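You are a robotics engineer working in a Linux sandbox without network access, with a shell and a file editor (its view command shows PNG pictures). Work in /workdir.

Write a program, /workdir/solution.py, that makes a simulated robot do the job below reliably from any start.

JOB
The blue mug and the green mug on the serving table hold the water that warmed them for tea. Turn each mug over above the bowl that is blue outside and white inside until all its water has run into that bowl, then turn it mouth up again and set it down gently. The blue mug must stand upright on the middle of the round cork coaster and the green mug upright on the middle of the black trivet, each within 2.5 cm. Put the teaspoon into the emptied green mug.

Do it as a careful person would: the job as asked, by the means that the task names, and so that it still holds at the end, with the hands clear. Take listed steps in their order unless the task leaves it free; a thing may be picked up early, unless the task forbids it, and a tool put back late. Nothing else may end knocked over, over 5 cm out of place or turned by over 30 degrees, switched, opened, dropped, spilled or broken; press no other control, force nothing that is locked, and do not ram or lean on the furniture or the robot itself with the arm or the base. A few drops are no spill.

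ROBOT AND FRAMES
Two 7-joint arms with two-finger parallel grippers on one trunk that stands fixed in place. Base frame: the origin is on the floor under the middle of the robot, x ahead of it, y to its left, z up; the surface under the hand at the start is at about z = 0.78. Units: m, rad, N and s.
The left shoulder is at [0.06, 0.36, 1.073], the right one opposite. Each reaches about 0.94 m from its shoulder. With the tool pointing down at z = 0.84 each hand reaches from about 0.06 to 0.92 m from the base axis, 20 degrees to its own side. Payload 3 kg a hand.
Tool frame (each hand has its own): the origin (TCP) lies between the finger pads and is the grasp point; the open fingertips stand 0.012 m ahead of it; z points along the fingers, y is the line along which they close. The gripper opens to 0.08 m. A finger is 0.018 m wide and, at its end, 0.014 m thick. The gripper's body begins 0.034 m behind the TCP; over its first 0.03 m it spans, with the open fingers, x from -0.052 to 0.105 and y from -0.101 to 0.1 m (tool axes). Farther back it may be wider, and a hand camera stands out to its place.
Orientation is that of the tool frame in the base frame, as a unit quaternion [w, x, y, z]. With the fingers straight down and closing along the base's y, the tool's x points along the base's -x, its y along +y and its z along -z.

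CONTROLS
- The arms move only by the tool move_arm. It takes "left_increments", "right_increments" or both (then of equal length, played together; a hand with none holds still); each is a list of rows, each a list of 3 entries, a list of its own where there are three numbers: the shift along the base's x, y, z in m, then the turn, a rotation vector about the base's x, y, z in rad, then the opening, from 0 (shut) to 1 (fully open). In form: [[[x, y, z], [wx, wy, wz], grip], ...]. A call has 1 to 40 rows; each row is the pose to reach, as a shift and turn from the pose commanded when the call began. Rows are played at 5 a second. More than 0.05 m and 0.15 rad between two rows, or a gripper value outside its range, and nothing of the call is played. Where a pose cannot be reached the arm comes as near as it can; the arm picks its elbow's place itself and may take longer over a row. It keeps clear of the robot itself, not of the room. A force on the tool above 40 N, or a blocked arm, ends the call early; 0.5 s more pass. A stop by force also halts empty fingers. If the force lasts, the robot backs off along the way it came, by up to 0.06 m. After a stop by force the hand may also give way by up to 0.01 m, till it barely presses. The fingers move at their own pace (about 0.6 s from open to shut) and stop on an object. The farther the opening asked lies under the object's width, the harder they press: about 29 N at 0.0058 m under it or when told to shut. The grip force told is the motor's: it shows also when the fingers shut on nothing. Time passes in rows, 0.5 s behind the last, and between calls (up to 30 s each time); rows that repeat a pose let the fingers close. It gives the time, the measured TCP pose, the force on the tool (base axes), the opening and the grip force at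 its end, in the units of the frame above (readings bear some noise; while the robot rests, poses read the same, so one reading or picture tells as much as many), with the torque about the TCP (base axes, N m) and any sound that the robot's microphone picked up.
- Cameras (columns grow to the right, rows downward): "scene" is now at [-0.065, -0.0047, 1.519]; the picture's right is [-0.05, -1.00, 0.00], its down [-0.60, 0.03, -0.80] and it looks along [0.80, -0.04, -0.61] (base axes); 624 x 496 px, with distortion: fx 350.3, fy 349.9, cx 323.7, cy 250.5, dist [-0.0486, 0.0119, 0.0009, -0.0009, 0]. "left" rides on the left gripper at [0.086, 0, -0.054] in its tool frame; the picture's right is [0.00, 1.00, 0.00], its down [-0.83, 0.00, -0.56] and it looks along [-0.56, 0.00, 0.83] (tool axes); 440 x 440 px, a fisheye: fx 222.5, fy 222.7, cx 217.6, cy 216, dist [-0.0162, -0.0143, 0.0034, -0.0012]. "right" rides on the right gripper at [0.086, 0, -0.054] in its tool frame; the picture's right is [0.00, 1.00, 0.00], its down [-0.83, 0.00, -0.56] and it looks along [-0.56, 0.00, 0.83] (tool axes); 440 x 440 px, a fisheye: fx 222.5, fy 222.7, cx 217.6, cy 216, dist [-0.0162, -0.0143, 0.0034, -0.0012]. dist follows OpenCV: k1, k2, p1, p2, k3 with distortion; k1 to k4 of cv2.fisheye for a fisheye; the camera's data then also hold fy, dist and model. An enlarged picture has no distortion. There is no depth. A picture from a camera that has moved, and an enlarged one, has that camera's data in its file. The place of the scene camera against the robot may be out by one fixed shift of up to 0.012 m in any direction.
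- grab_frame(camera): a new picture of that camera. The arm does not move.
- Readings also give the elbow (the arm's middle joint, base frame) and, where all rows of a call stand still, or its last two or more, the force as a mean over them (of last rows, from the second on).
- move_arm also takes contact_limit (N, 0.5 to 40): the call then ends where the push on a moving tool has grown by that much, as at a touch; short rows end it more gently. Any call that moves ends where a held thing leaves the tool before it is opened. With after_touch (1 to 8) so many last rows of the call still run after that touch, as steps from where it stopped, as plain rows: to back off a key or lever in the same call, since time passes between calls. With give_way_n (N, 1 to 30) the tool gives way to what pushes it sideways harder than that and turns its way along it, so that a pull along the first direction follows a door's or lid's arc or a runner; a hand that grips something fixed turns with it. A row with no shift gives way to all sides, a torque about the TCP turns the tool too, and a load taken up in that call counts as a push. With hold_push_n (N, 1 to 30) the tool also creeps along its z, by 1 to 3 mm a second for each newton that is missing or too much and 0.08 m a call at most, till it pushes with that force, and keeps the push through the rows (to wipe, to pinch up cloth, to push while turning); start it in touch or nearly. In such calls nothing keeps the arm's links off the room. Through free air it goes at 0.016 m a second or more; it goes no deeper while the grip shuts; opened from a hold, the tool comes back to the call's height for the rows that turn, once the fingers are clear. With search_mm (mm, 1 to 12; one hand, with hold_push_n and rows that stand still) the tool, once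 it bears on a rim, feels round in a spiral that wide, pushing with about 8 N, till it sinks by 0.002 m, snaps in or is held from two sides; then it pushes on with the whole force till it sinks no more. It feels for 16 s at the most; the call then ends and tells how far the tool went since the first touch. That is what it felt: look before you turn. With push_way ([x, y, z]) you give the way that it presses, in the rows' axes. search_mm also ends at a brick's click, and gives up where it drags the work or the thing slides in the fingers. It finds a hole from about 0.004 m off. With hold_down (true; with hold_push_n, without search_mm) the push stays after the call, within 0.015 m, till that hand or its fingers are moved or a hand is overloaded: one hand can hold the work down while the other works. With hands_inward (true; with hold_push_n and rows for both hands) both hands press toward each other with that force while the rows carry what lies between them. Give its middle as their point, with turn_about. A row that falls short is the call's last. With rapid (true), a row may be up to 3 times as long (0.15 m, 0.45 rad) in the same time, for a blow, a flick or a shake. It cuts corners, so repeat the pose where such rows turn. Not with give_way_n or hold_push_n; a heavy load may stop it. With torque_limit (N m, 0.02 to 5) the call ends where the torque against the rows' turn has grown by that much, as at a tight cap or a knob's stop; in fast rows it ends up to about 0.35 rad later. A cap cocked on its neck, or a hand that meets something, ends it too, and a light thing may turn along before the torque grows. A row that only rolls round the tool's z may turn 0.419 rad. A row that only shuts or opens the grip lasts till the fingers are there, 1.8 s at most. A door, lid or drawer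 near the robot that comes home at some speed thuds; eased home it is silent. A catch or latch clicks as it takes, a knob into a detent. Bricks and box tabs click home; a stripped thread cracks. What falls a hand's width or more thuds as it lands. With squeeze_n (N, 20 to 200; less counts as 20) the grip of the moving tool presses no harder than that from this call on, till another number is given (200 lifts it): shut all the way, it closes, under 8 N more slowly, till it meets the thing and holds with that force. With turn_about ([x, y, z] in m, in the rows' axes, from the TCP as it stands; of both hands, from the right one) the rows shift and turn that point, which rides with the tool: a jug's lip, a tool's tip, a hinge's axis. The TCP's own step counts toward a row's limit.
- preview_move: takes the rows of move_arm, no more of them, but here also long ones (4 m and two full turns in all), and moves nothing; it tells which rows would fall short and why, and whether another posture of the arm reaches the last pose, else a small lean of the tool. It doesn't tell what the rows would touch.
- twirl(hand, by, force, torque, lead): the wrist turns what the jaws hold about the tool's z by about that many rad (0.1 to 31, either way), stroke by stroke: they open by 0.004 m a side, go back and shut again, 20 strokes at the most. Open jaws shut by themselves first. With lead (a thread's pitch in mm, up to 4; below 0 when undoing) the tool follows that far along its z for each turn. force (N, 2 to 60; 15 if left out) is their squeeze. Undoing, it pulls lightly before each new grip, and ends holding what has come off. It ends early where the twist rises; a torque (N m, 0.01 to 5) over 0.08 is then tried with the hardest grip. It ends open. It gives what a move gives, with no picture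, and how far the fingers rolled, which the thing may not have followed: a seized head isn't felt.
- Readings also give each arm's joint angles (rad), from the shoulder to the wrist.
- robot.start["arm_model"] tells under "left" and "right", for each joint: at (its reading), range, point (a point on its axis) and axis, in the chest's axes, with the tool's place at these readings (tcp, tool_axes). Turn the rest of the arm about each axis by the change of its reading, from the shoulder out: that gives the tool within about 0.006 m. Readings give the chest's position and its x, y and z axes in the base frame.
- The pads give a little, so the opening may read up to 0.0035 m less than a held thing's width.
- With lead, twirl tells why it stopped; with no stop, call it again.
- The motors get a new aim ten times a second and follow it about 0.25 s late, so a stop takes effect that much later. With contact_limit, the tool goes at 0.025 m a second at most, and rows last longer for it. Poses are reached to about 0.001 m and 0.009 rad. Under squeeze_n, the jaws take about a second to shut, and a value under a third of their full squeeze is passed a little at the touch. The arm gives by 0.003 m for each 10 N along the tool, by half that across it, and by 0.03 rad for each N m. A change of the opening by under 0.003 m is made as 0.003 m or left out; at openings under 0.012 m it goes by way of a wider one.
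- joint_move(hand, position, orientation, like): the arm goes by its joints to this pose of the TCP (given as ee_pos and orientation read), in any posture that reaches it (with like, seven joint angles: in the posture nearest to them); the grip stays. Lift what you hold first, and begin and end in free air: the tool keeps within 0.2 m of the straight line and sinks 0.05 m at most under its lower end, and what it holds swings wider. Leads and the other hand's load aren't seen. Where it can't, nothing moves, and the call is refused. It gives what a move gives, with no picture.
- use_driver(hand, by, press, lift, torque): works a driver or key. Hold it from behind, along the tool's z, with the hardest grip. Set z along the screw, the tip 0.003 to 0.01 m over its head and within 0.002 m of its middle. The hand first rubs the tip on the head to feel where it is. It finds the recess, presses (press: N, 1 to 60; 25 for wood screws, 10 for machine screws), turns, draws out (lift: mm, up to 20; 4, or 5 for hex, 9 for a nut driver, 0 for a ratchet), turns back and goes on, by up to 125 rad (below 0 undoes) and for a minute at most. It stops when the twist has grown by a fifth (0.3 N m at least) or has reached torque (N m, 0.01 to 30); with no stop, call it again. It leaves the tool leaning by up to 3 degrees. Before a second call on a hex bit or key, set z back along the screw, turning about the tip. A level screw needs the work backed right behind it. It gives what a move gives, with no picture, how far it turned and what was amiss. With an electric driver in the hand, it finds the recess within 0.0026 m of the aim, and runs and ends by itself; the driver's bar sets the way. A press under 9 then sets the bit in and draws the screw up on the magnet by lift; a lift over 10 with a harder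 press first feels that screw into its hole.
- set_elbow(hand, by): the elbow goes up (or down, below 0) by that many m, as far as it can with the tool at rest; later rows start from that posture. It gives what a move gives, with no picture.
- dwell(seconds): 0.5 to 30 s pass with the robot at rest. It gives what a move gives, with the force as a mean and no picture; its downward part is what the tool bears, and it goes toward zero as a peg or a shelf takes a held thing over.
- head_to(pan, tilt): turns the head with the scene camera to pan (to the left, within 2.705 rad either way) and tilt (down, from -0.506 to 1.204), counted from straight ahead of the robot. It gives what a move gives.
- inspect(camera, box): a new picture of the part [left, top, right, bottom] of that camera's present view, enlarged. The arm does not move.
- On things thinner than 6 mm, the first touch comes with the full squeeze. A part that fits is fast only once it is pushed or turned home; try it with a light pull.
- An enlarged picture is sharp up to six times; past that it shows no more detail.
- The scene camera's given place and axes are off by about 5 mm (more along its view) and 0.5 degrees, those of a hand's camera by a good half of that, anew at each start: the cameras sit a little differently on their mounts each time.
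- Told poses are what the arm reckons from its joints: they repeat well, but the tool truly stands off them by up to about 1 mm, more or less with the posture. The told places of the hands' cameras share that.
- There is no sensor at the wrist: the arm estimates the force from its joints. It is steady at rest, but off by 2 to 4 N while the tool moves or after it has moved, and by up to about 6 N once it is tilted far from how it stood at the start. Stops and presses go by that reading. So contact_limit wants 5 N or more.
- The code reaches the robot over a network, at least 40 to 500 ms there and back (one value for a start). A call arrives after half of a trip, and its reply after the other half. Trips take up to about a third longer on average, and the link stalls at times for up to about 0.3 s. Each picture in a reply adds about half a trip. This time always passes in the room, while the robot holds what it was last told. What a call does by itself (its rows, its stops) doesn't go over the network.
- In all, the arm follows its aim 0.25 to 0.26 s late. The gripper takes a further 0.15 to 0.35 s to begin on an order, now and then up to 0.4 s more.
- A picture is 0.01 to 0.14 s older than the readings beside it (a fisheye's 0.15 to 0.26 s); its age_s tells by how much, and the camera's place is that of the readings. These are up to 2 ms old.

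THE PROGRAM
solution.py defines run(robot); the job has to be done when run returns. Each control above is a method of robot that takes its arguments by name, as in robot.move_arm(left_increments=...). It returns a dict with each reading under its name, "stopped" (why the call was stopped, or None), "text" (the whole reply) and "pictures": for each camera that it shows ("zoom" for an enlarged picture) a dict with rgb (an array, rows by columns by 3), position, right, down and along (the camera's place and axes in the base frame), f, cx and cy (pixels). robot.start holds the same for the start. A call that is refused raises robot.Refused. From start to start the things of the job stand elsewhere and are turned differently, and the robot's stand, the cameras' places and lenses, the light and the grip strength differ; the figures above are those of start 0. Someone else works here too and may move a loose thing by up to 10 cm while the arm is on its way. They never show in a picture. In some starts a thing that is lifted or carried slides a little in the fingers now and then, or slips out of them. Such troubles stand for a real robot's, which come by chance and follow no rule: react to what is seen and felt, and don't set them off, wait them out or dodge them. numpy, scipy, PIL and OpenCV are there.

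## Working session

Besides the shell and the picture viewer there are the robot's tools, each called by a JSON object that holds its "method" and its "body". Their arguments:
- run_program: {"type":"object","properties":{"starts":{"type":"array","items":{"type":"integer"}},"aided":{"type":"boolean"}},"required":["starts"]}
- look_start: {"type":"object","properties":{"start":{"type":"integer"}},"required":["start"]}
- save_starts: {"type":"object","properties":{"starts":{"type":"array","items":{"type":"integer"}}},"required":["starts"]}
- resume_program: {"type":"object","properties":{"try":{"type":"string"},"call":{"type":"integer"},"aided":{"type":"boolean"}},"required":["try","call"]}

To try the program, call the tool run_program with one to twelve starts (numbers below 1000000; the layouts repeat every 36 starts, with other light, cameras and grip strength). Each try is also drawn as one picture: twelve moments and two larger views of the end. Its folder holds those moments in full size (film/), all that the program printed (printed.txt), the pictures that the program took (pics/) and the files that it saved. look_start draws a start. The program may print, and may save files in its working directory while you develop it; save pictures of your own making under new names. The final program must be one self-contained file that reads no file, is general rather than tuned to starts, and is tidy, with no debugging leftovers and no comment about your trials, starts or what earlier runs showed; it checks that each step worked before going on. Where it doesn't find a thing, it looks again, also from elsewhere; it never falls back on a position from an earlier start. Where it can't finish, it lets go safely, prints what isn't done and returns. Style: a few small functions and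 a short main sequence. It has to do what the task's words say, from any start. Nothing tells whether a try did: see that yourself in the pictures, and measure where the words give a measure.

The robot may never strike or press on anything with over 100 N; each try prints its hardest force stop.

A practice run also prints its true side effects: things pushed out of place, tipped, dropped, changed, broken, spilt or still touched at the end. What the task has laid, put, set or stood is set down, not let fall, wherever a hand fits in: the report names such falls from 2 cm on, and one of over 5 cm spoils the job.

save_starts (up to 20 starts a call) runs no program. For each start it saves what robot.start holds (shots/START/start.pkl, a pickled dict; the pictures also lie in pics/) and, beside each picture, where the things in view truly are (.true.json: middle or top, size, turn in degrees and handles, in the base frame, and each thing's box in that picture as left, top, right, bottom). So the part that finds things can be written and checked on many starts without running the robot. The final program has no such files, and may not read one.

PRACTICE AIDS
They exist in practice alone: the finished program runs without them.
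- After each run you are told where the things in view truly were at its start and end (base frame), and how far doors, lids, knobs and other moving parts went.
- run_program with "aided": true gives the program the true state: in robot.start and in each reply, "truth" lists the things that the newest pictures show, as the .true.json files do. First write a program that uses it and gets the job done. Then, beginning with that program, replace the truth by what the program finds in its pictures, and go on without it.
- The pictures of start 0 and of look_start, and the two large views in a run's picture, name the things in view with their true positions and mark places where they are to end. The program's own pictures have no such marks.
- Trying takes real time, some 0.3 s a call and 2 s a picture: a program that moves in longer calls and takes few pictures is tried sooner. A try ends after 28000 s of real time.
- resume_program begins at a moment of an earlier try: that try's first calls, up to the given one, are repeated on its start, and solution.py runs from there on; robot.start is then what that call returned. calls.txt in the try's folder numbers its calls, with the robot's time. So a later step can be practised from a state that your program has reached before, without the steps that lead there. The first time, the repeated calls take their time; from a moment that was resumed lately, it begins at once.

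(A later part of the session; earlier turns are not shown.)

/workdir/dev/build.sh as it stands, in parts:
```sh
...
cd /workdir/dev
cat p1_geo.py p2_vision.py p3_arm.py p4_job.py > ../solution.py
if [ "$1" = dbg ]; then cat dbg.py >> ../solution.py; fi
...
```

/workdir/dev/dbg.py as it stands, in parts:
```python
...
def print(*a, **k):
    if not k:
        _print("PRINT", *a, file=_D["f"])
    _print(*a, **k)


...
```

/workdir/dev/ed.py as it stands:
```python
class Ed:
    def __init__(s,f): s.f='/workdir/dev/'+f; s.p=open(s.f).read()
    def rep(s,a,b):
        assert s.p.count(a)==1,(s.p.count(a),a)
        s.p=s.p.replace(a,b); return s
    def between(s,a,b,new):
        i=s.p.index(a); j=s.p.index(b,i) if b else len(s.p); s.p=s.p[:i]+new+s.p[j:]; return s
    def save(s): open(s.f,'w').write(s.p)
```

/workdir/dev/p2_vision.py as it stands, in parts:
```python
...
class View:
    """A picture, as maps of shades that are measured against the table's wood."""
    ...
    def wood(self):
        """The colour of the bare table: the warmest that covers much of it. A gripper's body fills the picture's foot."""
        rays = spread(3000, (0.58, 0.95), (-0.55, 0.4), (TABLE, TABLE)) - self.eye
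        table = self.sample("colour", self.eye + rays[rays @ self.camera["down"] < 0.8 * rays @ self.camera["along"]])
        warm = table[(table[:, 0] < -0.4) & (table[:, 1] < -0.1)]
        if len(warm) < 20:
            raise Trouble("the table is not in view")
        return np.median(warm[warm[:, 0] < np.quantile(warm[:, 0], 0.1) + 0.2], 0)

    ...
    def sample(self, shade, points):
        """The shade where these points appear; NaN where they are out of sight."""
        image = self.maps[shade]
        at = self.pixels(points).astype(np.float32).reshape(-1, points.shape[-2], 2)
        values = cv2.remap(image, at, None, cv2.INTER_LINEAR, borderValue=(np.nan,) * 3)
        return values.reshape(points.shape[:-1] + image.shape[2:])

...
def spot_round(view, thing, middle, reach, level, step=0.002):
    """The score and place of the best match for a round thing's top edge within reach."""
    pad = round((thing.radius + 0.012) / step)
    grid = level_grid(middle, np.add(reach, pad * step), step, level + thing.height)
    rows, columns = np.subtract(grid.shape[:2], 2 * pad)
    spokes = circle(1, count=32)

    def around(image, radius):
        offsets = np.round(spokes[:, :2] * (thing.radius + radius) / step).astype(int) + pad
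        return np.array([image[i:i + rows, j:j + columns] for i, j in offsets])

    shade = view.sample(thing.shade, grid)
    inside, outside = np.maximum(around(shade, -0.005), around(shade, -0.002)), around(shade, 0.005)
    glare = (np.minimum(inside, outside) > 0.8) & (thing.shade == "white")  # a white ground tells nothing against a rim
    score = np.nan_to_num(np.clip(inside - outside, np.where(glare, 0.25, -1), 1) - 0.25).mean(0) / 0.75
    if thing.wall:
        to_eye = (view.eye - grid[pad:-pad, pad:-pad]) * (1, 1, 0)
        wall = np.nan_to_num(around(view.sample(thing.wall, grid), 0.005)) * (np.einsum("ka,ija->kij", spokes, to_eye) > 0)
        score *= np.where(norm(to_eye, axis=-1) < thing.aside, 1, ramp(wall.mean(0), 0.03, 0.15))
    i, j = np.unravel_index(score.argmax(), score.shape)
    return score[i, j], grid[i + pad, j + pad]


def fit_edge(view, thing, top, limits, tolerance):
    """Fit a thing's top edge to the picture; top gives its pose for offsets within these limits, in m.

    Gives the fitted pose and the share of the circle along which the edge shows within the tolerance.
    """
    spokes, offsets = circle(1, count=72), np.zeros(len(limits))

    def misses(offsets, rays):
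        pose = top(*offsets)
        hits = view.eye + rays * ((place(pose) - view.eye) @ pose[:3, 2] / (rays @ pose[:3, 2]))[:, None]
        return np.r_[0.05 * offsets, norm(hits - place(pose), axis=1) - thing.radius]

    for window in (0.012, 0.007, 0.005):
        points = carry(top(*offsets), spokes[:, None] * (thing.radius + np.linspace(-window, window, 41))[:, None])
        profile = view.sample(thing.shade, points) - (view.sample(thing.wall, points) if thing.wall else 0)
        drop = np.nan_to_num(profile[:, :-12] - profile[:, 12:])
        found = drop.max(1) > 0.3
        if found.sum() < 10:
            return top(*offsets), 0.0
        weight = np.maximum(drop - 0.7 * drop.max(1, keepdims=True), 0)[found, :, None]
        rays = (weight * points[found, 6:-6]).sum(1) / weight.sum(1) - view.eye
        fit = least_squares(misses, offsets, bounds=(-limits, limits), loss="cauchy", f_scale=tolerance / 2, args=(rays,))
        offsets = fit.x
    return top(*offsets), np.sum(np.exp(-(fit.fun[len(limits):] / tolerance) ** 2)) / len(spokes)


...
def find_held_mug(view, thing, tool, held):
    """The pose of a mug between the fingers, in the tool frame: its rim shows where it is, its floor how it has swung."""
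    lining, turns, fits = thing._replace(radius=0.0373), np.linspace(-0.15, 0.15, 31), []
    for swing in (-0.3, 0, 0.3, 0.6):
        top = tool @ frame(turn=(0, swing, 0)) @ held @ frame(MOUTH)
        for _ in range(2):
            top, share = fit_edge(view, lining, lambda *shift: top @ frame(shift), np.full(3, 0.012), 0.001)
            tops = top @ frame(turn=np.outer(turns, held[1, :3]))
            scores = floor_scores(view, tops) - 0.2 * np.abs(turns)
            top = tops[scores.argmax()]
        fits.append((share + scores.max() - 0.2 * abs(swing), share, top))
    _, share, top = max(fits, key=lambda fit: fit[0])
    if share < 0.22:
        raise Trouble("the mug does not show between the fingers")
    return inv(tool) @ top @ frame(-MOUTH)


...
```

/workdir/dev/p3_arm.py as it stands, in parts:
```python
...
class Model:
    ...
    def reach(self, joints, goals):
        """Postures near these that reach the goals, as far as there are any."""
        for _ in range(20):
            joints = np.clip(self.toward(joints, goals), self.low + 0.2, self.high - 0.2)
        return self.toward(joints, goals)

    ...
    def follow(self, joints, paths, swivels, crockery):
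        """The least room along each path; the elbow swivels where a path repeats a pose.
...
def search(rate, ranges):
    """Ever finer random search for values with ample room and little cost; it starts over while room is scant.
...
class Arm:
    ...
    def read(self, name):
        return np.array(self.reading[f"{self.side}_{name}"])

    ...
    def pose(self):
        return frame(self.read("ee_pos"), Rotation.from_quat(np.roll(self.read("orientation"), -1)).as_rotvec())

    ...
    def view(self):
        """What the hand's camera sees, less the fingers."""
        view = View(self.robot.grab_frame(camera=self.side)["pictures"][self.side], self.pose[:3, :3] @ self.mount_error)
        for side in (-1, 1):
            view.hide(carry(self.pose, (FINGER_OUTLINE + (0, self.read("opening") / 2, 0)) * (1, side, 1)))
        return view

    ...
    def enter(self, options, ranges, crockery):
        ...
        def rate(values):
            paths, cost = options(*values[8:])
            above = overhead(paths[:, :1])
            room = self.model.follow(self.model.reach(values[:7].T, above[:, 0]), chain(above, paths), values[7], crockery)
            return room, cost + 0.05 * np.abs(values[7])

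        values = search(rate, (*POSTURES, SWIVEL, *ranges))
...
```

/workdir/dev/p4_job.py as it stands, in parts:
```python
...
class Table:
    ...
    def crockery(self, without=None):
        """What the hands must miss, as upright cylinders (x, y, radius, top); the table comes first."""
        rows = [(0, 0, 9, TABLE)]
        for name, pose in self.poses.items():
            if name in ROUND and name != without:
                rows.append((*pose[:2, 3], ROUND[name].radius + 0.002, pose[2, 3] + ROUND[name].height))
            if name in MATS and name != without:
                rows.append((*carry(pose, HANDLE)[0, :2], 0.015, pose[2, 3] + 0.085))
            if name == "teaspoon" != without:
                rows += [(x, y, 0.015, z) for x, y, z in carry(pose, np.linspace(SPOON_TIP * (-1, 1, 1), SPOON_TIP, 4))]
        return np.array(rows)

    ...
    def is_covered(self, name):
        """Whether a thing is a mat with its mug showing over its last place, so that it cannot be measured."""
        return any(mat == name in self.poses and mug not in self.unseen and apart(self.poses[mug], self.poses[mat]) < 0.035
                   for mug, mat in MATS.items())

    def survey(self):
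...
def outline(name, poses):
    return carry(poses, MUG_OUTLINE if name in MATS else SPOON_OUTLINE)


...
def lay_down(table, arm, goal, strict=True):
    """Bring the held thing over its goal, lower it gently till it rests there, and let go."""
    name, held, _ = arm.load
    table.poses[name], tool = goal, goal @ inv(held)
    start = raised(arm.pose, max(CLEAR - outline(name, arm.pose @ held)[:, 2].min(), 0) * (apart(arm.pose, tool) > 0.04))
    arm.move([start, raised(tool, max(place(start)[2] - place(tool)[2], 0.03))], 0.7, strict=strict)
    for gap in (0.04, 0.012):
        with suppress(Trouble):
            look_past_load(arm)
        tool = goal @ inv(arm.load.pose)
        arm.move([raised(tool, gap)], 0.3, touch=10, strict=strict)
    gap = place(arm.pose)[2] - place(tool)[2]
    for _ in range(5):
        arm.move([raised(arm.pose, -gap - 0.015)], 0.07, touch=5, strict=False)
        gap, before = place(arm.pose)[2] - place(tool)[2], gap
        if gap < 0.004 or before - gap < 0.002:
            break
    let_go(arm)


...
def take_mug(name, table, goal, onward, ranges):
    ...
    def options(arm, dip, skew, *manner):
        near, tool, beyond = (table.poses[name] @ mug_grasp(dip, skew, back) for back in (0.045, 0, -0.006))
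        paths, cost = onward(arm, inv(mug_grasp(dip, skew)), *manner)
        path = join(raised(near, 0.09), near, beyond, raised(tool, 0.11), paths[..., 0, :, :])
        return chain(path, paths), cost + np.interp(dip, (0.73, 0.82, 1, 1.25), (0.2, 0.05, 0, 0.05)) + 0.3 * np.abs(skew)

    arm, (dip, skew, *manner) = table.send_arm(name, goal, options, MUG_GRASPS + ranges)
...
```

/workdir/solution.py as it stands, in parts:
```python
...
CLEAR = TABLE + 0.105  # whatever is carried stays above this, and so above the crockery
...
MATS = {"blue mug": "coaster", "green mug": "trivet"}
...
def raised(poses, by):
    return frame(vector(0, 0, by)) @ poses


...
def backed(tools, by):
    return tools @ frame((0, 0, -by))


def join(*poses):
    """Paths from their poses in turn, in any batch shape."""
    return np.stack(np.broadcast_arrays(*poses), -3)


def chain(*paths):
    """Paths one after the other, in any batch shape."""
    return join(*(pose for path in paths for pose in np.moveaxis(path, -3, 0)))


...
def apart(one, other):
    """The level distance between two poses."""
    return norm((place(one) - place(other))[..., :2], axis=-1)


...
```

```bash
cd /workdir && cat -n dev/p4_job.py | sed -n '271,$p'
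```

```text
   271	    lift(arm, name, inv(grasp), 0.11)
   272	    return arm, manner
   273	
   274	
   275	def draw_nearer(table, name):
   276	    """Pull a mug nearer by its handle, if it stands too far off to be taken."""
   277	
   278	    def pull(way, length):
   279	        return frame(-vector(length * np.cos(way), length * np.sin(way), 0))
   280	
   281	    def options(arm, dip, way, length):
   282	        tool, shift = table.poses[name] @ aim(HANDLE[2], 0, dip), pull(arm.bearing(table.poses[name]) + way, length)
   283	        path = join(raised(backed(tool, 0.04), 0.12), backed(tool, 0.04), tool, shift @ tool, backed(shift @ tool, 0.06))
   284	        points = carry(shift @ table.poses[name], np.r_[MUG_OUTLINE, circle(0.03) + HANDLE[2]])
   285	        return path, crowding(table, name, points) + 0.2 * np.abs(way) - 5 * length
   286	
   287	    arm, (dip, way, length) = table.send_arm(name, name, options, ((0.6, 1.2), (-0.8, 0.8), (0.025, 0.06)))
   288	    grasp = aim(HANDLE[2], 0, dip)
   289	    approach(table, arm, name, 0.55, raised(backed(grasp, 0.04), 0.04), backed(grasp, 0.04), grasp)
   290	    shut(arm, name, 0.008, 0.02)
   291	    arm.move([pull(arm.bearing(table.poses[name]) + way, length) @ arm.pose], 0.2)
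   292	    let_go(arm)
   293	
   294	
   295	def pour_paths(table, arm, held, *manner):
   296	    """Paths that roll a held mug over while its lowest lip comes above the bowl, and their costs.
   297	
   298	    They begin short of the bowl, where the camera sees it past the mug. The stream should fall
   299	    no farther than need be and miss the fingers, and the mug should keep off what stands beyond the bowl.
   300	    """
   301	    start, swing, delay, roll, sense, turned, short = np.asarray(manner)[..., None]
   302	    bowl = table.poses["bowl"]
   303	    done, way = np.linspace(0, 1, 15), arm.bearing(bowl)
   304	    level = np.arctan2(-held[..., 2, 2], held[..., 0, 2])[..., None]
   305	    dip = level + (np.pi - turned - 2 * level) * done ** delay
   306	    tools = aim((0, 0, 0), way + start + swing * done, dip, np.copysign(roll, sense * arm.outward) * done)
   307	    mugs = tools @ held[..., None, :, :]
   308	    axis = mugs[..., :3, 2]
   309	    down = axis * axis[..., 2:] - (0, 0, 1)
   310	    down[..., 0, :] = down[..., 1, :] * (1, 1, 0)
   311	    heel = place(mugs) + MUG_RADIUS * down / norm(down, axis=-1, keepdims=True)
   312	    lip = heel + MUG_HEIGHT * axis
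   313	    lag = (short + 0.12 * (1 - ramp(tilt(mugs), 0, 1)))[..., None] * vector(np.cos(way), np.sin(way), 0)
   314	    shift = place(bowl) - lag - 0.01 * axis[..., 8:9, :] - lip
   315	    hand = (carry(tools, HAND[:, :3])[..., 2] - HAND[:, 3]).min(-1) + 0.01
   316	    shift[..., 2] = CLEAR - np.min([lip[..., 2], heel[..., 2], hand], 0)
   317	    running = np.interp(tilt(mugs), (1.05, 1.25, 1.6, 1.8), (0, 1, 1, 0))
   318	    fall = (running * (lip[..., 2] + shift[..., 2] - CLEAR)).max(-1)
   319	    graze = (running * (0.02 - np.sum(lip * tools[..., :3, 0], -1))).max(-1)
   320	    beyond = np.maximum((place(mugs) + shift)[..., 0].max(-1) + MUG_RADIUS - place(bowl)[0] - 0.08, 0)
   321	    return frame(shift) @ tools, 3 * (fall + beyond + short[..., 0]) + 40 * graze - 0.2 * turned[..., 0]
   322	
   323	
   324	def check_hold(arm):
   325	    """The view past a full mug, which must still sit well between the fingers."""
   326	    view = look_past_load(arm)
   327	    if strides(inv(arm.load.pose), inv(arm.load.taken), 0.008, 0.3) > 1:
   328	        raise Trouble(f"the {arm.load.name} has slid in the fingers")
   329	    return view
   330	
   331	
   332	def pour(table, arm, manner):
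   333	    """Turn the held mug over above the bowl, and back."""
   334	    name = arm.load.name
   335	
   336	    def options(*manner):
   337	        return pour_paths(table, arm, arm.load.pose, *manner)
   338	
   339	    check_hold(arm)
   340	    for _ in range(4):
   341	        arm.move(options(*manner)[0][:1], 0.7)
   342	        if table.look(check_hold(arm), "bowl") < 0.02:
   343	            break
   344	    else:
   345	        raise Trouble("the bowl does not stay in place")
   346	    manner = arm.choose(options, POURS, table.crockery(without=name))
   347	    arm.move(options(*manner)[0][:1], 0.7)
   348	    if table.look(check_hold(arm), "bowl") > 0.02:
   349	        raise Trouble("the bowl has been moved")
   350	    path = options(*manner)[0]
   351	    try:
   352	        arm.move(path, 0.5)
   353	        arm.reading = arm.robot.dwell(seconds=2)
   354	        turned = arm.pose
   355	    finally:
   356	        arm.move(path[strides(arm.pose, path, 1, 1).argmin()::-1], strict=False)
   357	    look_past_load(arm)
   358	    if tilt(turned @ arm.load.pose) < 1.85:
   359	        raise Trouble(f"the {name} was not turned over far enough")
   360	    table.emptied.add(name)
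   361	
   362	
   363	def mat_top(table, name):
   364	    return place(table.poses[MATS[name]]) + (0, 0, ROUND[MATS[name]].height)
   365	
   366	
   367	def stand_paths(spot, arm, held, turn, sight=True):
   368	    """Paths that stand a held mug on a spot with that heading, if need be sighting it first, and their costs."""
   369	    tool = upright(spot, turn) @ inv(held)
   370	    above = raised(tool, CLEAR + 0.01 - spot[2])
   371	    return join(*[sighting(arm, above, spot)] * sight, above, tool, backed(tool, 0.06)), 0.2 * np.abs(turn)
   372	
   373	
   374	def set_down(table, arm):
   375	    """Stand the held mug on the middle of its mat; if that is too far, put it back for the other arm."""
   376	    name = arm.load.name
   377	
   378	    def go_to(spot, sight):
   379	        options = partial(stand_paths, spot, arm, arm.load.pose, sight=sight)
   380	        return arm.proceed(options, TURNS, table.crockery(without=name))
   381	
   382	    try:
   383	        for _ in range(3):
   384	            turn, = go_to(mat_top(table, name), sight=True)
   385	            if table.look(look_past_load(arm), MATS[name]) < 0.04:
   386	                break
   387	        else:
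   388	            raise Trouble(f"the {MATS[name]} does not stay in place")
   389	    except OutOfReach:
   390	        turn, = go_to(place(table.poses[name]), sight=False)
   391	        return lay_down(table, arm, upright(place(table.poses[name]), turn))
   392	    lay_down(table, arm, upright(mat_top(table, name), turn) @ frame(-MUG_MIDDLE))
   393	    if table.look(arm.view(), name) > 0.012:
   394	        raise Trouble(f"the {name} does not stand on the middle of the {MATS[name]}")
   395	    table.centred.add(name)
   396	
   397	
   398	def bring_within_reach(table, name, goal):
   399	    try:
   400	        hand_over(table, name, goal, partial(take_mug, name), (-0.2, 0.1), (-0.3, 0.3))
   401	    except OutOfReach:
   402	        draw_nearer(table, name)
   403	
   404	
   405	def serve(table, name):
   406	    """Empty a mug and stand it on its mat, or get as far with that as one arm can."""
   407	    table.need(name, MATS[name], "bowl")
   408	    table.centred.discard(name)
   409	    full = name not in table.emptied
   410	    onward = (partial(pour_paths, table), POURS_AHEAD) if full else (partial(stand_paths, mat_top(table, name)), TURNS)
   411	    try:
   412	        arm, manner = take_mug(name, table, MATS[name], *onward)
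   413	    except OutOfReach:
   414	        return bring_within_reach(table, name, "bowl" if full else MATS[name])
   415	    if full:
   416	        pour(table, arm, manner)
   417	    set_down(table, arm)
   418	
   419	
   420	# ---------------------------------------------------------------- the teaspoon
   421	
   422	# The ways of taking it: where along it, the tool's dip toward the scoop, its side, and its skew.
   423	END_GRASPS = ((-0.035, -0.031), (0.8, 1.7), (-1, 1), (-0.35, 0.35))
   424	ANY_GRASPS = ((-0.035, 0.012), (0.8, 2.3), (-1, 1), (-0.6, 0.6))
   425	INSERTIONS = ((-4, 4), (-0.1, 0.35))  # the way the spoon's hollow faces, and its lean
   426	
   427	
   428	def spoon_grasp(along, dip, side, skew=0):
   429	    """The tool's pose on the spoon's handle, its fingertips just off the table, in the spoon's frame.
   430	
   431	    A skew keeps the hand off a neighbour; the closing fingers turn the spoon into line.
   432	    """
   433	    height = 0.001 + 0.012 * np.sin(dip) + 0.009 * np.abs(np.cos(dip))
   434	    return aim(vector(along, 0, height), skew, dip, np.pi * (side > 0))
   435	
   436	
   437	def insert_paths(table, arm, held, way, lean):
   438	    """Paths that sight the green mug and lower a held spoon to its floor, scoop first, and their costs.
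   439	
   440	    The tip is aimed past the middle, so that it still goes in if the spoon has sagged in the fingers.
   441	    """
   442	    mug = place(table.poses["green mug"])
   443	    tip = upright(mug, way) @ frame((0.016, 0, MUG_FLOOR + 0.005), vector(0, np.pi / 2 - lean, 0))
   444	    tool = tip @ frame(-SPOON_TIP) @ inv(held)
   445	    flat = upright(mug + (0, 0, 0.2), way) @ inv(held)
   446	    path = join(sighting(arm, flat, mug + MOUTH), raised(tool, 0.12), tool, backed(tool, 0.06))
   447	    return path, 0.2 * np.abs(lean - 0.25)
   448	
   449	
   450	def take_spoon(grasps, table, goal, onward, ranges):
   451	    """Take the spoon by its handle, with an arm and in a posture that also suit the onward paths."""
   452	
   453	    def options(arm, along, dip, side, skew, *manner):
   454	        tool = table.poses["teaspoon"] @ spoon_grasp(along, dip, side, skew)
   455	        paths, cost = onward(arm, inv(spoon_grasp(along, dip, side)), *manner)
   456	        beyond = np.maximum(carry(tool, HAND[:10, :3])[..., 0].max(-1) - 0.82, 0)
   457	        path = join(backed(tool, 0.13), tool, raised(tool, 0.15))
   458	        return chain(path, paths), cost + 0.15 * np.abs(dip - 1.3) + 0.8 * np.abs(skew) + 4 * beyond
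   459	
   460	    arm, values = table.send_arm("teaspoon", goal, options, grasps + ranges)
   461	    grasp = spoon_grasp(*values[:4])
   462	    approach(table, arm, "teaspoon", 0.55, backed(grasp, 0.04), grasp)
   463	    shut(arm, "teaspoon", EMPTY, 0.016)
   464	    lift(arm, "teaspoon", inv(spoon_grasp(*values[:3])), 0.15)
   465	    return arm, values[4:]
   466	
   467	
   468	def insert_spoon(table, arm):
   469	    """Lower the held spoon into the green mug, and let go once it stands there."""
   470	
   471	    def options(*manner):
   472	        return insert_paths(table, arm, arm.load.pose, *manner)
   473	
   474	    for _ in range(3):
   475	        manner = arm.proceed(options, INSERTIONS, table.crockery(without="teaspoon"))
   476	        if table.look(look_past_load(arm), "green mug") < 0.04:
   477	            break
   478	    else:
   479	        raise Trouble("the green mug does not stay in place")
   480	    _, above, tool, _ = options(*manner)[0]
   481	    arm.move([above])
   482	    arm.move([tool], 0.2, touch=8)
   483	    if place(arm.pose)[2] > place(tool)[2] + 0.025:
   484	        arm.move([above], 0.5)
   485	        raise Trouble("the teaspoon met something on its way into the mug")
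   486	    let_go(arm)
   487	
   488	
   489	def put_spoon(table):
   490	    """Put the spoon into the green mug, and see that its handle has appeared above the rim."""
   491	    table.need("teaspoon", "green mug")
   492	    if "green mug" not in table.emptied:
   493	        raise Stuck("the green mug is not empty yet")
   494	    mouth = carry(table.poses["green mug"], [(0, 0, MUG_HEIGHT + 0.01)])
   495	    before, = table.zoom(mouth, 60)
   496	    try:
   497	        arm, _ = take_spoon(END_GRASPS, table, "green mug", partial(insert_paths, table), INSERTIONS)
   498	    except OutOfReach:
   499	        return hand_over(table, "teaspoon", "green mug", partial(take_spoon, ANY_GRASPS), (-0.1, 0.1), (0.3, 1.5))
   500	    insert_spoon(table, arm)
   501	    arm.park()
   502	    after, = table.zoom(mouth, 60)
   503	    if share_changed(before, after, mouth + spread(3000, (-0.055, 0.055), (-0.055, 0.055), (0, 0))) < 0.003:
   504	        raise Trouble("the teaspoon does not show in the mug")
   505	    table.spoon_in_mug = True
   506	
   507	
   508	# ---------------------------------------------------------------- the job
   509	
   510	def open_steps(table):
   511	    """What is still to be done, in order."""
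   512	    steps = {f"empty the {name} and stand it on the {mat}": partial(serve, name=name)
   513	             for name, mat in MATS.items() if not table.is_served(name)}
   514	    if not table.spoon_in_mug:
   515	        steps["put the teaspoon into the green mug"] = put_spoon
   516	    return steps
   517	
   518	
   519	def attempt(table, task, step):
   520	    """Try a step, and give how many of its tries that uses up: one that cannot be begun is soon given up."""
   521	    try:
   522	        step(table)
   523	    except (Trouble, table.robot.Refused) as trouble:
   524	        print(f"Trying to {task}: {trouble}.")
   525	        free_hands(table)
   526	        return 4 if isinstance(trouble, Stuck) else 1
   527	    return 1
   528	
   529	
   530	def run(robot):
   531	    table, tries = Table(robot), Counter()
   532	    attempt(table, "check the head's camera", Table.align_head)
   533	    while True:
   534	        attempt(table, "find the things", Table.survey)
   535	        steps = open_steps(table)
   536	        task = next((task for task in steps if tries[task] < TRIES), None)
   537	        if task is None:
   538	            break
   539	        tries[task] += attempt(table, task, steps[task])
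   540	    print("Not done: " + "; ".join(steps) + "." if steps else "Done.")
```

```bash
cd /workdir/dev && cp -r ../dev /tmp/dev_backup_$(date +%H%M) 2>/dev/null; cat > /tmp/e.py <<'EOF'
from ed import Ed
Ed('p2_vision.py').rep('''        """The colour of the bare table: the warmest that covers much of it. A gripper's body fills the picture's foot."""
''','''        """The colour of the bare table: the warmest that covers much of it, above a gripper's body in the picture."""
''').rep('''        wall = np.nan_to_num(around(view.sample(thing.wall, grid), 0.005)) * (np.einsum("ka,ija->kij", spokes, to_eye) > 0)
''','''        facing = np.einsum("ka,ija->kij", spokes, to_eye) > 0
        wall = np.nan_to_num(around(view.sample(thing.wall, grid), 0.005)) * facing
''').rep('''        fit = least_squares(misses, offsets, bounds=(-limits, limits), loss="cauchy", f_scale=tolerance / 2, args=(rays,))
''','''        fit = least_squares(misses, offsets, bounds=(-limits, limits), args=(rays,),
                            loss="cauchy", f_scale=tolerance / 2)
''').rep('''    """The pose of a mug between the fingers, in the tool frame: its rim shows where it is, its floor how it has swung."""
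''','''    """A held mug's pose in the tool frame: its rim shows where it is, its floor how it has swung."""
''').save()
Ed('p3_arm.py').rep('''        view = View(self.robot.grab_frame(camera=self.side)["pictures"][self.side], self.pose[:3, :3] @ self.mount_error)
''','''        picture = self.robot.grab_frame(camera=self.side)["pictures"][self.side]
        view = View(picture, self.pose[:3, :3] @ self.mount_error)
''').rep('''            room = self.model.follow(self.model.reach(values[:7].T, above[:, 0]), chain(above, paths), values[7], crockery)
            return room, cost + 0.05 * np.abs(values[7])
''','''            joints = self.model.reach(values[:7].T, above[:, 0])
            return self.model.follow(joints, chain(above, paths), values[7], crockery), cost + 0.05 * np.abs(values[7])
''').save()
Ed('p4_job.py').rep('''        return any(mat == name in self.poses and mug not in self.unseen and apart(self.poses[mug], self.poses[mat]) < 0.035
                   for mug, mat in MATS.items())
''','''        mugs = [mug for mug, mat in MATS.items() if mat == name and mug not in self.unseen]
        return name in self.poses and any(apart(self.poses[mug], self.poses[name]) < 0.035 for mug in mugs)
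''').rep('''    start = raised(arm.pose, max(CLEAR - outline(name, arm.pose @ held)[:, 2].min(), 0) * (apart(arm.pose, tool) > 0.04))
''','''    too_low = max(CLEAR - outline(name, arm.pose @ held)[:, 2].min(), 0)
    start = raised(arm.pose, too_low if apart(arm.pose, tool) > 0.04 else 0)
''').rep('''        return chain(path, paths), cost + np.interp(dip, (0.73, 0.82, 1, 1.25), (0.2, 0.05, 0, 0.05)) + 0.3 * np.abs(skew)
''','''        awkward = np.interp(dip, (0.73, 0.82, 1, 1.25), (0.2, 0.05, 0, 0.05)) + 0.3 * np.abs(skew)
        return chain(path, paths), cost + awkward
''').rep('''        path = join(raised(backed(tool, 0.04), 0.12), backed(tool, 0.04), tool, shift @ tool, backed(shift @ tool, 0.06))
''','''        near, pulled = backed(tool, 0.04), shift @ tool
        path = join(raised(near, 0.12), near, tool, pulled, backed(pulled, 0.06))
''').rep('''            if name == "teaspoon" != without:
''','''            if name == "teaspoon" and name != without:
''').save()
EOF
PYTHONPATH=. python3 /tmp/e.py && cd .. && sh dev/build.sh && awk 'length>120{print FILENAME": "FNR": "length}' solution.py; cat dev/build.sh; python3 - <<'EOF'
import ast,re,collections
src=open('/workdir/solution.py').read()
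t=ast.parse(src)
names=collections.Counter(re.findall(r'[A-Za-z_][A-Za-z_0-9]*',src))
for n in ast.walk(t):
    if isinstance(n,(ast.FunctionDef,ast.ClassDef)) and names[n.name]<2: print('unused def',n.name)
    if isinstance(n,ast.Name) and isinstance(n.ctx,ast.Store) and names[n.id]<2: print('unused',n.id)
    if isinstance(n,ast.alias) and names[n.asname or n.name]<2: print('unused import',n.name)
for f in ast.walk(t):
    if isinstance(f,ast.FunctionDef):
        st={n.id for n in ast.walk(f) if isinstance(n,ast.Name) and isinstance(n.ctx,ast.Store)}|{a.arg for a in f.args.args}
        ld={n.id for n in ast.walk(f) if isinstance(n,ast.Name) and isinstance(n.ctx,ast.Load)}
        for u in st-ld-{'_'}: print('unused local',f.name,u)
print(re.findall(r'\n{4,}',src), repr(src[-60:]))
print([l for l in src.splitlines() if re.search(r'truth|dbg|open\(|imwrite|pickle|trial|start \d',l)])
EOF
```

```text
#!/bin/sh
cd /workdir/dev
cat p1_geo.py p2_vision.py p3_arm.py p4_job.py > ../solution.py
if [ "$1" = dbg ]; then cat dbg.py >> ../solution.py; fi
python3 -m py_compile ../solution.py; rm -rf ../__pycache__
unused def run
unused local onward arm
[] 'Not done: " + "; ".join(steps) + "." if steps else "Done.")\n'
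['    rate takes a row of trial values for each range, and gives their rooms and costs.']
```

{"method": "run_program", "body": {"starts": [200,201,202,203,204,205,206,207,208,209,210,211]}}

```text
start 200: the program ran to its end; ended at 349 s after 141 calls; force stops 0; side effects: none; picture: runs/051_start200/film.png
truly, at the start (base frame, m): mug middle [0.844, 0.461, 0.827], turned 180.0 degrees; slop bowl middle [0.882, 0.054, 0.814], turned 159.0 degrees; coaster top [0.722, 0.318, 0.786], turned 126.0 degrees; mug middle [0.729, -0.093, 0.827], turned 180.0 degrees; trivet top [0.712, -0.27, 0.798], turned 69.0 degrees; teaspoon middle [0.671, -0.014, 0.787], turned -175.0 degrees; trivet middle [0.712, -0.27, 0.789], turned 69.0 degrees
truly, at the end (base frame, m): mug middle [0.706, 0.319, 0.833], turned -178.0 degrees; slop bowl middle [0.882, 0.054, 0.814], turned 159.0 degrees; coaster top [0.722, 0.318, 0.786], turned 126.0 degrees; mug middle [0.697, -0.266, 0.845], turned 172.0 degrees; trivet top [0.712, -0.27, 0.798], turned 69.0 degrees; teaspoon middle [0.727, -0.255, 0.867], turned -130.0 degrees; coaster middle [0.722, 0.318, 0.783], turned 126.0 degrees; sponge middle [0.925, -0.6, 0.796]
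truly, parts that move: kettle switch turns from 0 (shut) to 14 (open) degrees: 0 at the start, 0 to 0 on the way, 0 at the end; kettle lid turns from 0 (shut) to 82 (open) degrees: -0 at the start, -0 to -0 on the way, -0 at the end; left serving table drawer slides from 0 (shut) to 340 (open) mm: 0 at the start, 0 to 0 on the way, 0 at the end; middle serving table drawer slides from 0 (shut) to 340 (open) mm: 0 at the start, 0 to 0 on the way, 0 at the end
Done.

start 201: the program ran to its end; ended at 646 s after 253 calls; force stops 0; side effects: teaspoon on the floor; picture: runs/051_start201/film.png
truly, at the start (base frame, m): mug middle [0.858, 0.319, 0.827], turned 180.0 degrees; slop bowl middle [0.916, 0.084, 0.814], turned 173.0 degrees; coaster top [0.678, 0.356, 0.786], turned 135.0 degrees; mug middle [0.734, -0.144, 0.827], turned 180.0 degrees; trivet top [0.692, -0.36, 0.798], turned -11.0 degrees; teaspoon middle [0.777, 0.129, 0.787], turned 98.0 degrees; trivet middle [0.692, -0.36, 0.789], turned -11.0 degrees
truly, at the end (base frame, m): mug middle [0.662, 0.356, 0.833], turned -180.0 degrees; slop bowl middle [0.916, 0.084, 0.814], turned 173.0 degrees; coaster top [0.678, 0.356, 0.786], turned 135.0 degrees; mug middle [0.676, -0.36, 0.845], turned -179.0 degrees; trivet top [0.692, -0.36, 0.798], turned -11.0 degrees; teaspoon middle [0.73, -0.332, 0.007], turned 177.0 degrees; trivet middle [0.692, -0.36, 0.789], turned -11.0 degrees; coaster middle [0.678, 0.356, 0.783], turned 135.0 degrees; sponge middle [0.925, -0.65, 0.796]
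truly, parts that move: kettle switch turns from 0 (shut) to 14 (open) degrees: 0 at the start, 0 to 0 on the way, 0 at the end; left serving table drawer slides from 0 (shut) to 340 (open) mm: 0 at the start, 0 to 0 on the way, 0 at the end; kettle lid turns from 0 (shut) to 82 (open) degrees: -0 at the start, -0 to -0 on the way, -0 at the end; middle serving table drawer slides from 0 (shut) to 340 (open) mm: 0 at the start, 0 to 0 on the way, 0 at the end
Trying to put the teaspoon into the green mug: the teaspoon has slipped out of the fingers.
Trying to put the teaspoon into the green mug: the teaspoon has slipped out of the fingers.
Trying to put the teaspoon into the green mug: the teaspoon has slipped out of the fingers.
Trying to put the teaspoon into the green mug: the teaspoon is nowhere to be seen.
Trying to put the teaspoon into the green mug: the teaspoon is nowhere to be seen.
Not done: put the teaspoon into the green mug.

start 202: the program ran to its end; ended at 456 s after 175 calls; force stops 0; side effects: none; picture: runs/051_start202/film.png
truly, at the start (base frame, m): mug middle [0.882, 0.412, 0.827], turned 180.0 degrees; slop bowl middle [0.88, -0.044, 0.814], turned 110.0 degrees; coaster top [0.851, 0.194, 0.786], turned 9.0 degrees; mug middle [0.648, -0.204, 0.827], turned 180.0 degrees; trivet top [0.688, -0.46, 0.798], turned -11.0 degrees; teaspoon middle [0.662, 0.059, 0.787], turned 102.0 degrees; coaster middle [0.851, 0.194, 0.783], turned 9.0 degrees
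truly, at the end (base frame, m): mug middle [0.836, 0.194, 0.833], turned -180.0 degrees; slop bowl middle [0.88, -0.044, 0.814], turned 110.0 degrees; coaster top [0.851, 0.194, 0.786], turned 8.0 degrees; mug middle [0.674, -0.456, 0.845], turned 175.0 degrees; trivet top [0.688, -0.46, 0.798], turned -11.0 degrees; teaspoon middle [0.7, -0.474, 0.867], turned 122.0 degrees; trivet middle [0.688, -0.46, 0.789], turned -11.0 degrees; sponge middle [0.925, -0.7, 0.796]
truly, parts that move: kettle switch turns from 0 (shut) to 14 (open) degrees: 0 at the start, 0 to 0 on the way, 0 at the end; kettle lid turns from 0 (shut) to 82 (open) degrees: -0 at the start, -0 to -0 on the way, -0 at the end; left serving table drawer slides from 0 (shut) to 340 (open) mm: 0 at the start, 0 to 0 on the way, 0 at the end; middle serving table drawer slides from 0 (shut) to 340 (open) mm: 0 at the start, 0 to 0 on the way, 0 at the end
Trying to put the teaspoon into the green mug: the teaspoon is not where it was.
Trying to put the teaspoon into the green mug: the teaspoon is not where it was.
Done.

start 203: the program ran to its end; ended at 526 s after 212 calls; force stops 0; side effects: none; picture: runs/051_start203/film.png
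truly, at the start (base frame, m): mug middle [0.876, 0.395, 0.827], turned 180.0 degrees; slop bowl middle [0.916, 0.067, 0.814], turned -109.0 degrees; coaster top [0.65, 0.288, 0.786], turned -166.0 degrees; mug middle [0.746, -0.221, 0.827], turned 180.0 degrees; trivet top [0.692, -0.406, 0.798], turned 158.0 degrees; teaspoon middle [0.726, -0.125, 0.787], turned 173.0 degrees; coaster middle [0.65, 0.288, 0.783], turned -166.0 degrees; trivet middle [0.692, -0.406, 0.789], turned 158.0 degrees
truly, at the end (base frame, m): mug middle [0.637, 0.291, 0.833], turned 180.0 degrees; slop bowl middle [0.916, 0.067, 0.814], turned -109.0 degrees; coaster top [0.65, 0.288, 0.786], turned -166.0 degrees; mug middle [0.677, -0.407, 0.845], turned -178.0 degrees; trivet top [0.692, -0.406, 0.798], turned 159.0 degrees; teaspoon middle [0.687, -0.386, 0.869], turned -70.0 degrees; trivet middle [0.692, -0.406, 0.789], turned 159.0 degrees; coaster middle [0.65, 0.288, 0.783], turned -166.0 degrees; sponge middle [0.925, -0.65, 0.796]
truly, parts that move: kettle switch turns from 0 (shut) to 14 (open) degrees: 0 at the start, 0 to 0 on the way, 0 at the end; kettle lid turns from 0 (shut) to 82 (open) degrees: -0 at the start, -0 to -0 on the way, -0 at the end; left serving table drawer slides from 0 (shut) to 340 (open) mm: 0 at the start, 0 to 0 on the way, 0 at the end; middle serving table drawer slides from 0 (shut) to 340 (open) mm: 0 at the start, 0 to 0 on the way, 0 at the end
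Trying to put the teaspoon into the green mug: the teaspoon has slipped out of the fingers.
Done.

start 204: the program ran to its end; ended at 535 s after 206 calls; force stops 0; side effects: none; picture: runs/051_start204/film.png
truly, at the start (base frame, m): mug middle [0.956, 0.342, 0.827], turned 180.0 degrees; slop bowl middle [0.917, 0.108, 0.814], turned -179.0 degrees; coaster top [0.749, 0.406, 0.786], turned -19.0 degrees; mug middle [0.775, -0.156, 0.827], turned 180.0 degrees; trivet top [0.68, -0.346, 0.798], turned 107.0 degrees; teaspoon middle [0.875, -0.038, 0.787], turned -154.0 degrees; trivet middle [0.68, -0.346, 0.789], turned 107.0 degrees
truly, at the end (base frame, m): mug middle [0.735, 0.399, 0.833], turned -144.0 degrees; slop bowl middle [0.917, 0.108, 0.814], turned -179.0 degrees; mug middle [0.665, -0.347, 0.845], turned -180.0 degrees; trivet top [0.68, -0.346, 0.798], turned 107.0 degrees; teaspoon middle [0.678, -0.368, 0.869], turned 78.0 degrees; coaster middle [0.749, 0.406, 0.783], turned -19.0 degrees; trivet middle [0.68, -0.346, 0.789], turned 107.0 degrees; sponge middle [0.925, -0.65, 0.796]
truly, parts that move: kettle switch turns from 0 (shut) to 14 (open) degrees: 0 at the start, 0 to 0 on the way, 0 at the end; kettle lid turns from 0 (shut) to 82 (open) degrees: -0 at the start, -0 to -0 on the way, -0 at the end; left serving table drawer slides from 0 (shut) to 340 (open) mm: 0 at the start, 0 to 0 on the way, 0 at the end; middle serving table drawer slides from 0 (shut) to 340 (open) mm: 0 at the start, 0 to 0 on the way, 0 at the end
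Done.

start 205: the program ran to its end; ended at 507 s after 178 calls; force stops 0; side effects: none; picture: runs/051_start205/film.png
truly, at the start (base frame, m): mug middle [0.846, 0.476, 0.827], turned 180.0 degrees; slop bowl middle [0.88, 0.156, 0.814], turned -161.0 degrees; coaster top [0.662, 0.325, 0.786], turned 107.0 degrees; mug middle [0.764, -0.036, 0.827], turned 180.0 degrees; trivet top [0.701, -0.265, 0.798], turned 107.0 degrees; teaspoon middle [0.667, 0.124, 0.787], turned -63.0 degrees; coaster middle [0.662, 0.325, 0.783], turned 107.0 degrees; trivet middle [0.701, -0.265, 0.789], turned 107.0 degrees
truly, at the end (base frame, m): mug middle [0.649, 0.326, 0.833], turned 174.0 degrees; slop bowl middle [0.88, 0.156, 0.814], turned -161.0 degrees; coaster top [0.662, 0.325, 0.786], turned 107.0 degrees; mug middle [0.687, -0.264, 0.845], turned 179.0 degrees; trivet top [0.701, -0.265, 0.798], turned 107.0 degrees; teaspoon middle [0.684, -0.264, 0.867], turned -22.0 degrees; coaster middle [0.662, 0.325, 0.783], turned 107.0 degrees; sponge middle [0.925, -0.6, 0.796]
truly, parts that move: kettle switch turns from 0 (shut) to 14 (open) degrees: 0 at the start, 0 to 0 on the way, 0 at the end; kettle lid turns from 0 (shut) to 82 (open) degrees: -0 at the start, -0 to -0 on the way, -0 at the end; left serving table drawer slides from 0 (shut) to 340 (open) mm: 0 at the start, 0 to 0 on the way, 0 at the end; middle serving table drawer slides from 0 (shut) to 340 (open) mm: 0 at the start, 0 to 0 on the way, 0 at the end
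Trying to empty the green mug and stand it on the trivet: the green mug is not where the hand was going.
Done.

start 206: the program ran to its end; ended at 398 s after 162 calls; force stops 0; side effects: none; picture: runs/051_start206/film.png
truly, at the start (base frame, m): mug middle [0.877, 0.305, 0.827], turned 180.0 degrees; slop bowl middle [0.955, 0.091, 0.814], turned 131.0 degrees; coaster top [0.701, 0.282, 0.786], turned -161.0 degrees; mug middle [0.777, 0.053, 0.827], turned 180.0 degrees; trivet top [0.773, -0.29, 0.798], turned -105.0 degrees; teaspoon middle [0.682, 0.039, 0.787], turned 96.0 degrees; trivet middle [0.773, -0.29, 0.789], turned -105.0 degrees
truly, at the end (base frame, m): mug middle [0.689, 0.281, 0.833], turned -175.0 degrees; slop bowl middle [0.955, 0.091, 0.814], turned 131.0 degrees; coaster top [0.701, 0.282, 0.786], turned -161.0 degrees; mug middle [0.759, -0.29, 0.845], turned 179.0 degrees; trivet top [0.773, -0.29, 0.798], turned -105.0 degrees; teaspoon middle [0.789, -0.304, 0.867], turned 131.0 degrees; coaster middle [0.701, 0.282, 0.783], turned -161.0 degrees
truly, parts that move: kettle switch turns from 0 (shut) to 14 (open) degrees: 0 at the start, 0 to 0 on the way, 0 at the end; left serving table drawer slides from 0 (shut) to 340 (open) mm: 0 at the start, 0 to 0 on the way, 0 at the end; kettle lid turns from 0 (shut) to 82 (open) degrees: -0 at the start, -0 to -0 on the way, -0 at the end; middle serving table drawer slides from 0 (shut) to 340 (open) mm: 0 at the start, 0 to 0 on the way, 0 at the end
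Done.

start 207: the program ran to its end; ended at 393 s after 164 calls; force stops 0; side effects: none; picture: runs/051_start207/film.png
truly, at the start (base frame, m): mug middle [0.797, 0.447, 0.827], turned 180.0 degrees; slop bowl middle [0.824, 0.217, 0.814], turned -167.0 degrees; coaster top [0.65, 0.251, 0.786], turned -111.0 degrees; mug middle [0.676, -0.237, 0.827], turned 180.0 degrees; trivet top [0.722, -0.43, 0.798], turned -177.0 degrees; teaspoon middle [0.67, -0.01, 0.787], turned -90.0 degrees; coaster middle [0.65, 0.251, 0.783], turned -111.0 degrees
truly, at the end (base frame, m): mug middle [0.637, 0.252, 0.833], turned -178.0 degrees; slop bowl middle [0.824, 0.217, 0.814], turned -167.0 degrees; coaster top [0.65, 0.251, 0.786], turned -111.0 degrees; mug middle [0.708, -0.43, 0.845], turned 180.0 degrees; trivet top [0.722, -0.43, 0.798], turned -177.0 degrees; teaspoon middle [0.742, -0.419, 0.868], turned -141.0 degrees; trivet middle [0.722, -0.43, 0.789], turned -177.0 degrees; sponge middle [0.925, -0.65, 0.796]
truly, parts that move: kettle switch turns from 0 (shut) to 14 (open) degrees: 0 at the start, 0 to 0 on the way, 0 at the end; left serving table drawer slides from 0 (shut) to 340 (open) mm: 0 at the start, 0 to 0 on the way, 0 at the end; kettle lid turns from 0 (shut) to 82 (open) degrees: -0 at the start, -0 to -0 on the way, -0 at the end; middle serving table drawer slides from 0 (shut) to 340 (open) mm: 0 at the start, 0 to 0 on the way, 0 at the end; dial turns from 0 (shut) to 355 (open) degrees: 0 at the start, 0 to 0 on the way, 0 at the end
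Done.

start 208: the program ran to its end; ended at 327 s after 137 calls; force stops 0; side effects: none; picture: runs/051_start208/film.png
truly, at the start (base frame, m): mug middle [0.848, 0.218, 0.827], turned 180.0 degrees; slop bowl middle [0.864, 0.03, 0.814], turned -122.0 degrees; coaster top [0.657, 0.28, 0.786], turned 42.0 degrees; mug middle [0.651, -0.147, 0.827], turned 180.0 degrees; trivet top [0.681, -0.358, 0.798], turned 77.0 degrees; teaspoon middle [0.654, -0.022, 0.787], turned 94.0 degrees; coaster middle [0.657, 0.28, 0.783], turned 42.0 degrees
truly, at the end (base frame, m): mug middle [0.643, 0.283, 0.833], turned 179.0 degrees; slop bowl middle [0.864, 0.03, 0.814], turned -122.0 degrees; coaster top [0.657, 0.28, 0.786], turned 42.0 degrees; mug middle [0.669, -0.358, 0.845], turned 179.0 degrees; trivet top [0.681, -0.358, 0.798], turned 77.0 degrees; teaspoon middle [0.686, -0.377, 0.868], turned 86.0 degrees; trivet middle [0.681, -0.358, 0.789], turned 77.0 degrees; sponge middle [0.925, -0.65, 0.796]; coaster middle [0.657, 0.28, 0.783], turned 42.0 degrees
truly, parts that move: left serving table drawer slides from 0 (shut) to 340 (open) mm: 0 at the start, 0 to 0 on the way, 0 at the end; kettle switch turns from 0 (shut) to 14 (open) degrees: 0 at the start, 0 to 0 on the way, 0 at the end; kettle lid turns from 0 (shut) to 82 (open) degrees: -0 at the start, -0 to -0 on the way, -0 at the end; middle serving table drawer slides from 0 (shut) to 340 (open) mm: 0 at the start, 0 to 0 on the way, 0 at the end
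Done.

start 209: the program ran to its end; ended at 477 s after 186 calls; force stops 0; side effects: none; picture: runs/051_start209/film.png
truly, at the start (base frame, m): mug middle [0.966, 0.423, 0.827], turned 180.0 degrees; slop bowl middle [0.872, 0.173, 0.814], turned 141.0 degrees; coaster top [0.685, 0.464, 0.786], turned -165.0 degrees; mug middle [0.765, -0.108, 0.827], turned 180.0 degrees; trivet top [0.703, -0.448, 0.798], turned 77.0 degrees; teaspoon middle [0.642, 0.09, 0.787], turned 126.0 degrees; coaster middle [0.685, 0.464, 0.783], turned -165.0 degrees
truly, at the end (base frame, m): mug middle [0.672, 0.466, 0.833], turned -178.0 degrees; slop bowl middle [0.872, 0.173, 0.814], turned 141.0 degrees; coaster top [0.685, 0.464, 0.786], turned -165.0 degrees; mug middle [0.687, -0.448, 0.845], turned 180.0 degrees; trivet top [0.703, -0.448, 0.798], turned 77.0 degrees; teaspoon middle [0.7, -0.432, 0.866], turned -78.0 degrees; coaster middle [0.685, 0.464, 0.783], turned -165.0 degrees; trivet middle [0.703, -0.448, 0.789], turned 77.0 degrees; sponge middle [0.925, -0.6, 0.796]
truly, parts that move: kettle switch turns from 0 (shut) to 14 (open) degrees: 0 at the start, 0 to 0 on the way, 0 at the end; kettle lid turns from 0 (shut) to 82 (open) degrees: -0 at the start, -0 to -0 on the way, -0 at the end; left serving table drawer slides from 0 (shut) to 340 (open) mm: 0 at the start, 0 to 0 on the way, 0 at the end; middle serving table drawer slides from 0 (shut) to 340 (open) mm: 0 at the start, 0 to 0 on the way, 0 at the end
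Done.

start 210: the program ran to its end; ended at 343 s after 131 calls; force stops 0; side effects: none; picture: runs/051_start210/film.png
truly, at the start (base frame, m): mug middle [0.835, 0.352, 0.827], turned 180.0 degrees; slop bowl middle [0.853, 0.012, 0.814], turned -63.0 degrees; coaster top [0.796, 0.193, 0.786], turned -81.0 degrees; mug middle [0.785, -0.215, 0.827], turned 180.0 degrees; trivet top [0.733, -0.492, 0.798], turned -97.0 degrees; teaspoon middle [0.67, -0.06, 0.787], turned -90.0 degrees
truly, at the end (base frame, m): mug middle [0.782, 0.194, 0.833], turned 179.0 degrees; slop bowl middle [0.853, 0.012, 0.814], turned -63.0 degrees; coaster top [0.796, 0.193, 0.786], turned -81.0 degrees; mug middle [0.721, -0.483, 0.845], turned 150.0 degrees; teaspoon middle [0.754, -0.486, 0.867], turned -162.0 degrees; trivet middle [0.733, -0.492, 0.789], turned -97.0 degrees; sponge middle [0.925, -0.7, 0.796]
truly, parts that move: kettle switch turns from 0 (shut) to 14 (open) degrees: 0 at the start, 0 to 0 on the way, 0 at the end; left serving table drawer slides from 0 (shut) to 340 (open) mm: 0 at the start, 0 to 0 on the way, 0 at the end; kettle lid turns from 0 (shut) to 82 (open) degrees: -0 at the start, -0 to -0 on the way, -0 at the end; middle serving table drawer slides from 0 (shut) to 340 (open) mm: 0 at the start, 0 to 0 on the way, 0 at the end; dial turns from 0 (shut) to 355 (open) degrees: 0 at the start, 0 to 0 on the way, 0 at the end
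Done.

start 211: the program ran to its end; ended at 326 s after 140 calls; force stops 0; side effects: none; picture: runs/051_start211/film.png
truly, at the start (base frame, m): mug middle [0.925, 0.459, 0.827], turned 180.0 degrees; slop bowl middle [0.846, 0.079, 0.814], turned 7.0 degrees; coaster top [0.821, 0.3, 0.786], turned 72.0 degrees; mug middle [0.74, -0.133, 0.827], turned 180.0 degrees; trivet top [0.7, -0.371, 0.798], turned -72.0 degrees; teaspoon middle [0.643, -0.006, 0.787], turned 49.0 degrees
truly, at the end (base frame, m): mug middle [0.808, 0.299, 0.833], turned -180.0 degrees; slop bowl middle [0.846, 0.079, 0.814], turned 7.0 degrees; coaster top [0.821, 0.3, 0.786], turned 72.0 degrees; mug middle [0.684, -0.369, 0.845], turned 178.0 degrees; trivet top [0.7, -0.371, 0.798], turned -72.0 degrees; teaspoon middle [0.696, -0.35, 0.868], turned -71.0 degrees; trivet middle [0.7, -0.371, 0.789], turned -72.0 degrees; sponge middle [0.925, -0.6, 0.796]
truly, parts that move: kettle switch turns from 0 (shut) to 14 (open) degrees: 0 at the start, 0 to 0 on the way, 0 at the end; kettle lid turns from 0 (shut) to 82 (open) degrees: -0 at the start, -0 to -0 on the way, -0 at the end; left serving table drawer slides from 0 (shut) to 340 (open) mm: 0 at the start, 0 to 0 on the way, 0 at the end; middle serving table drawer slides from 0 (shut) to 340 (open) mm: 0 at the start, 0 to 0 on the way, 0 at the end
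Done.
```

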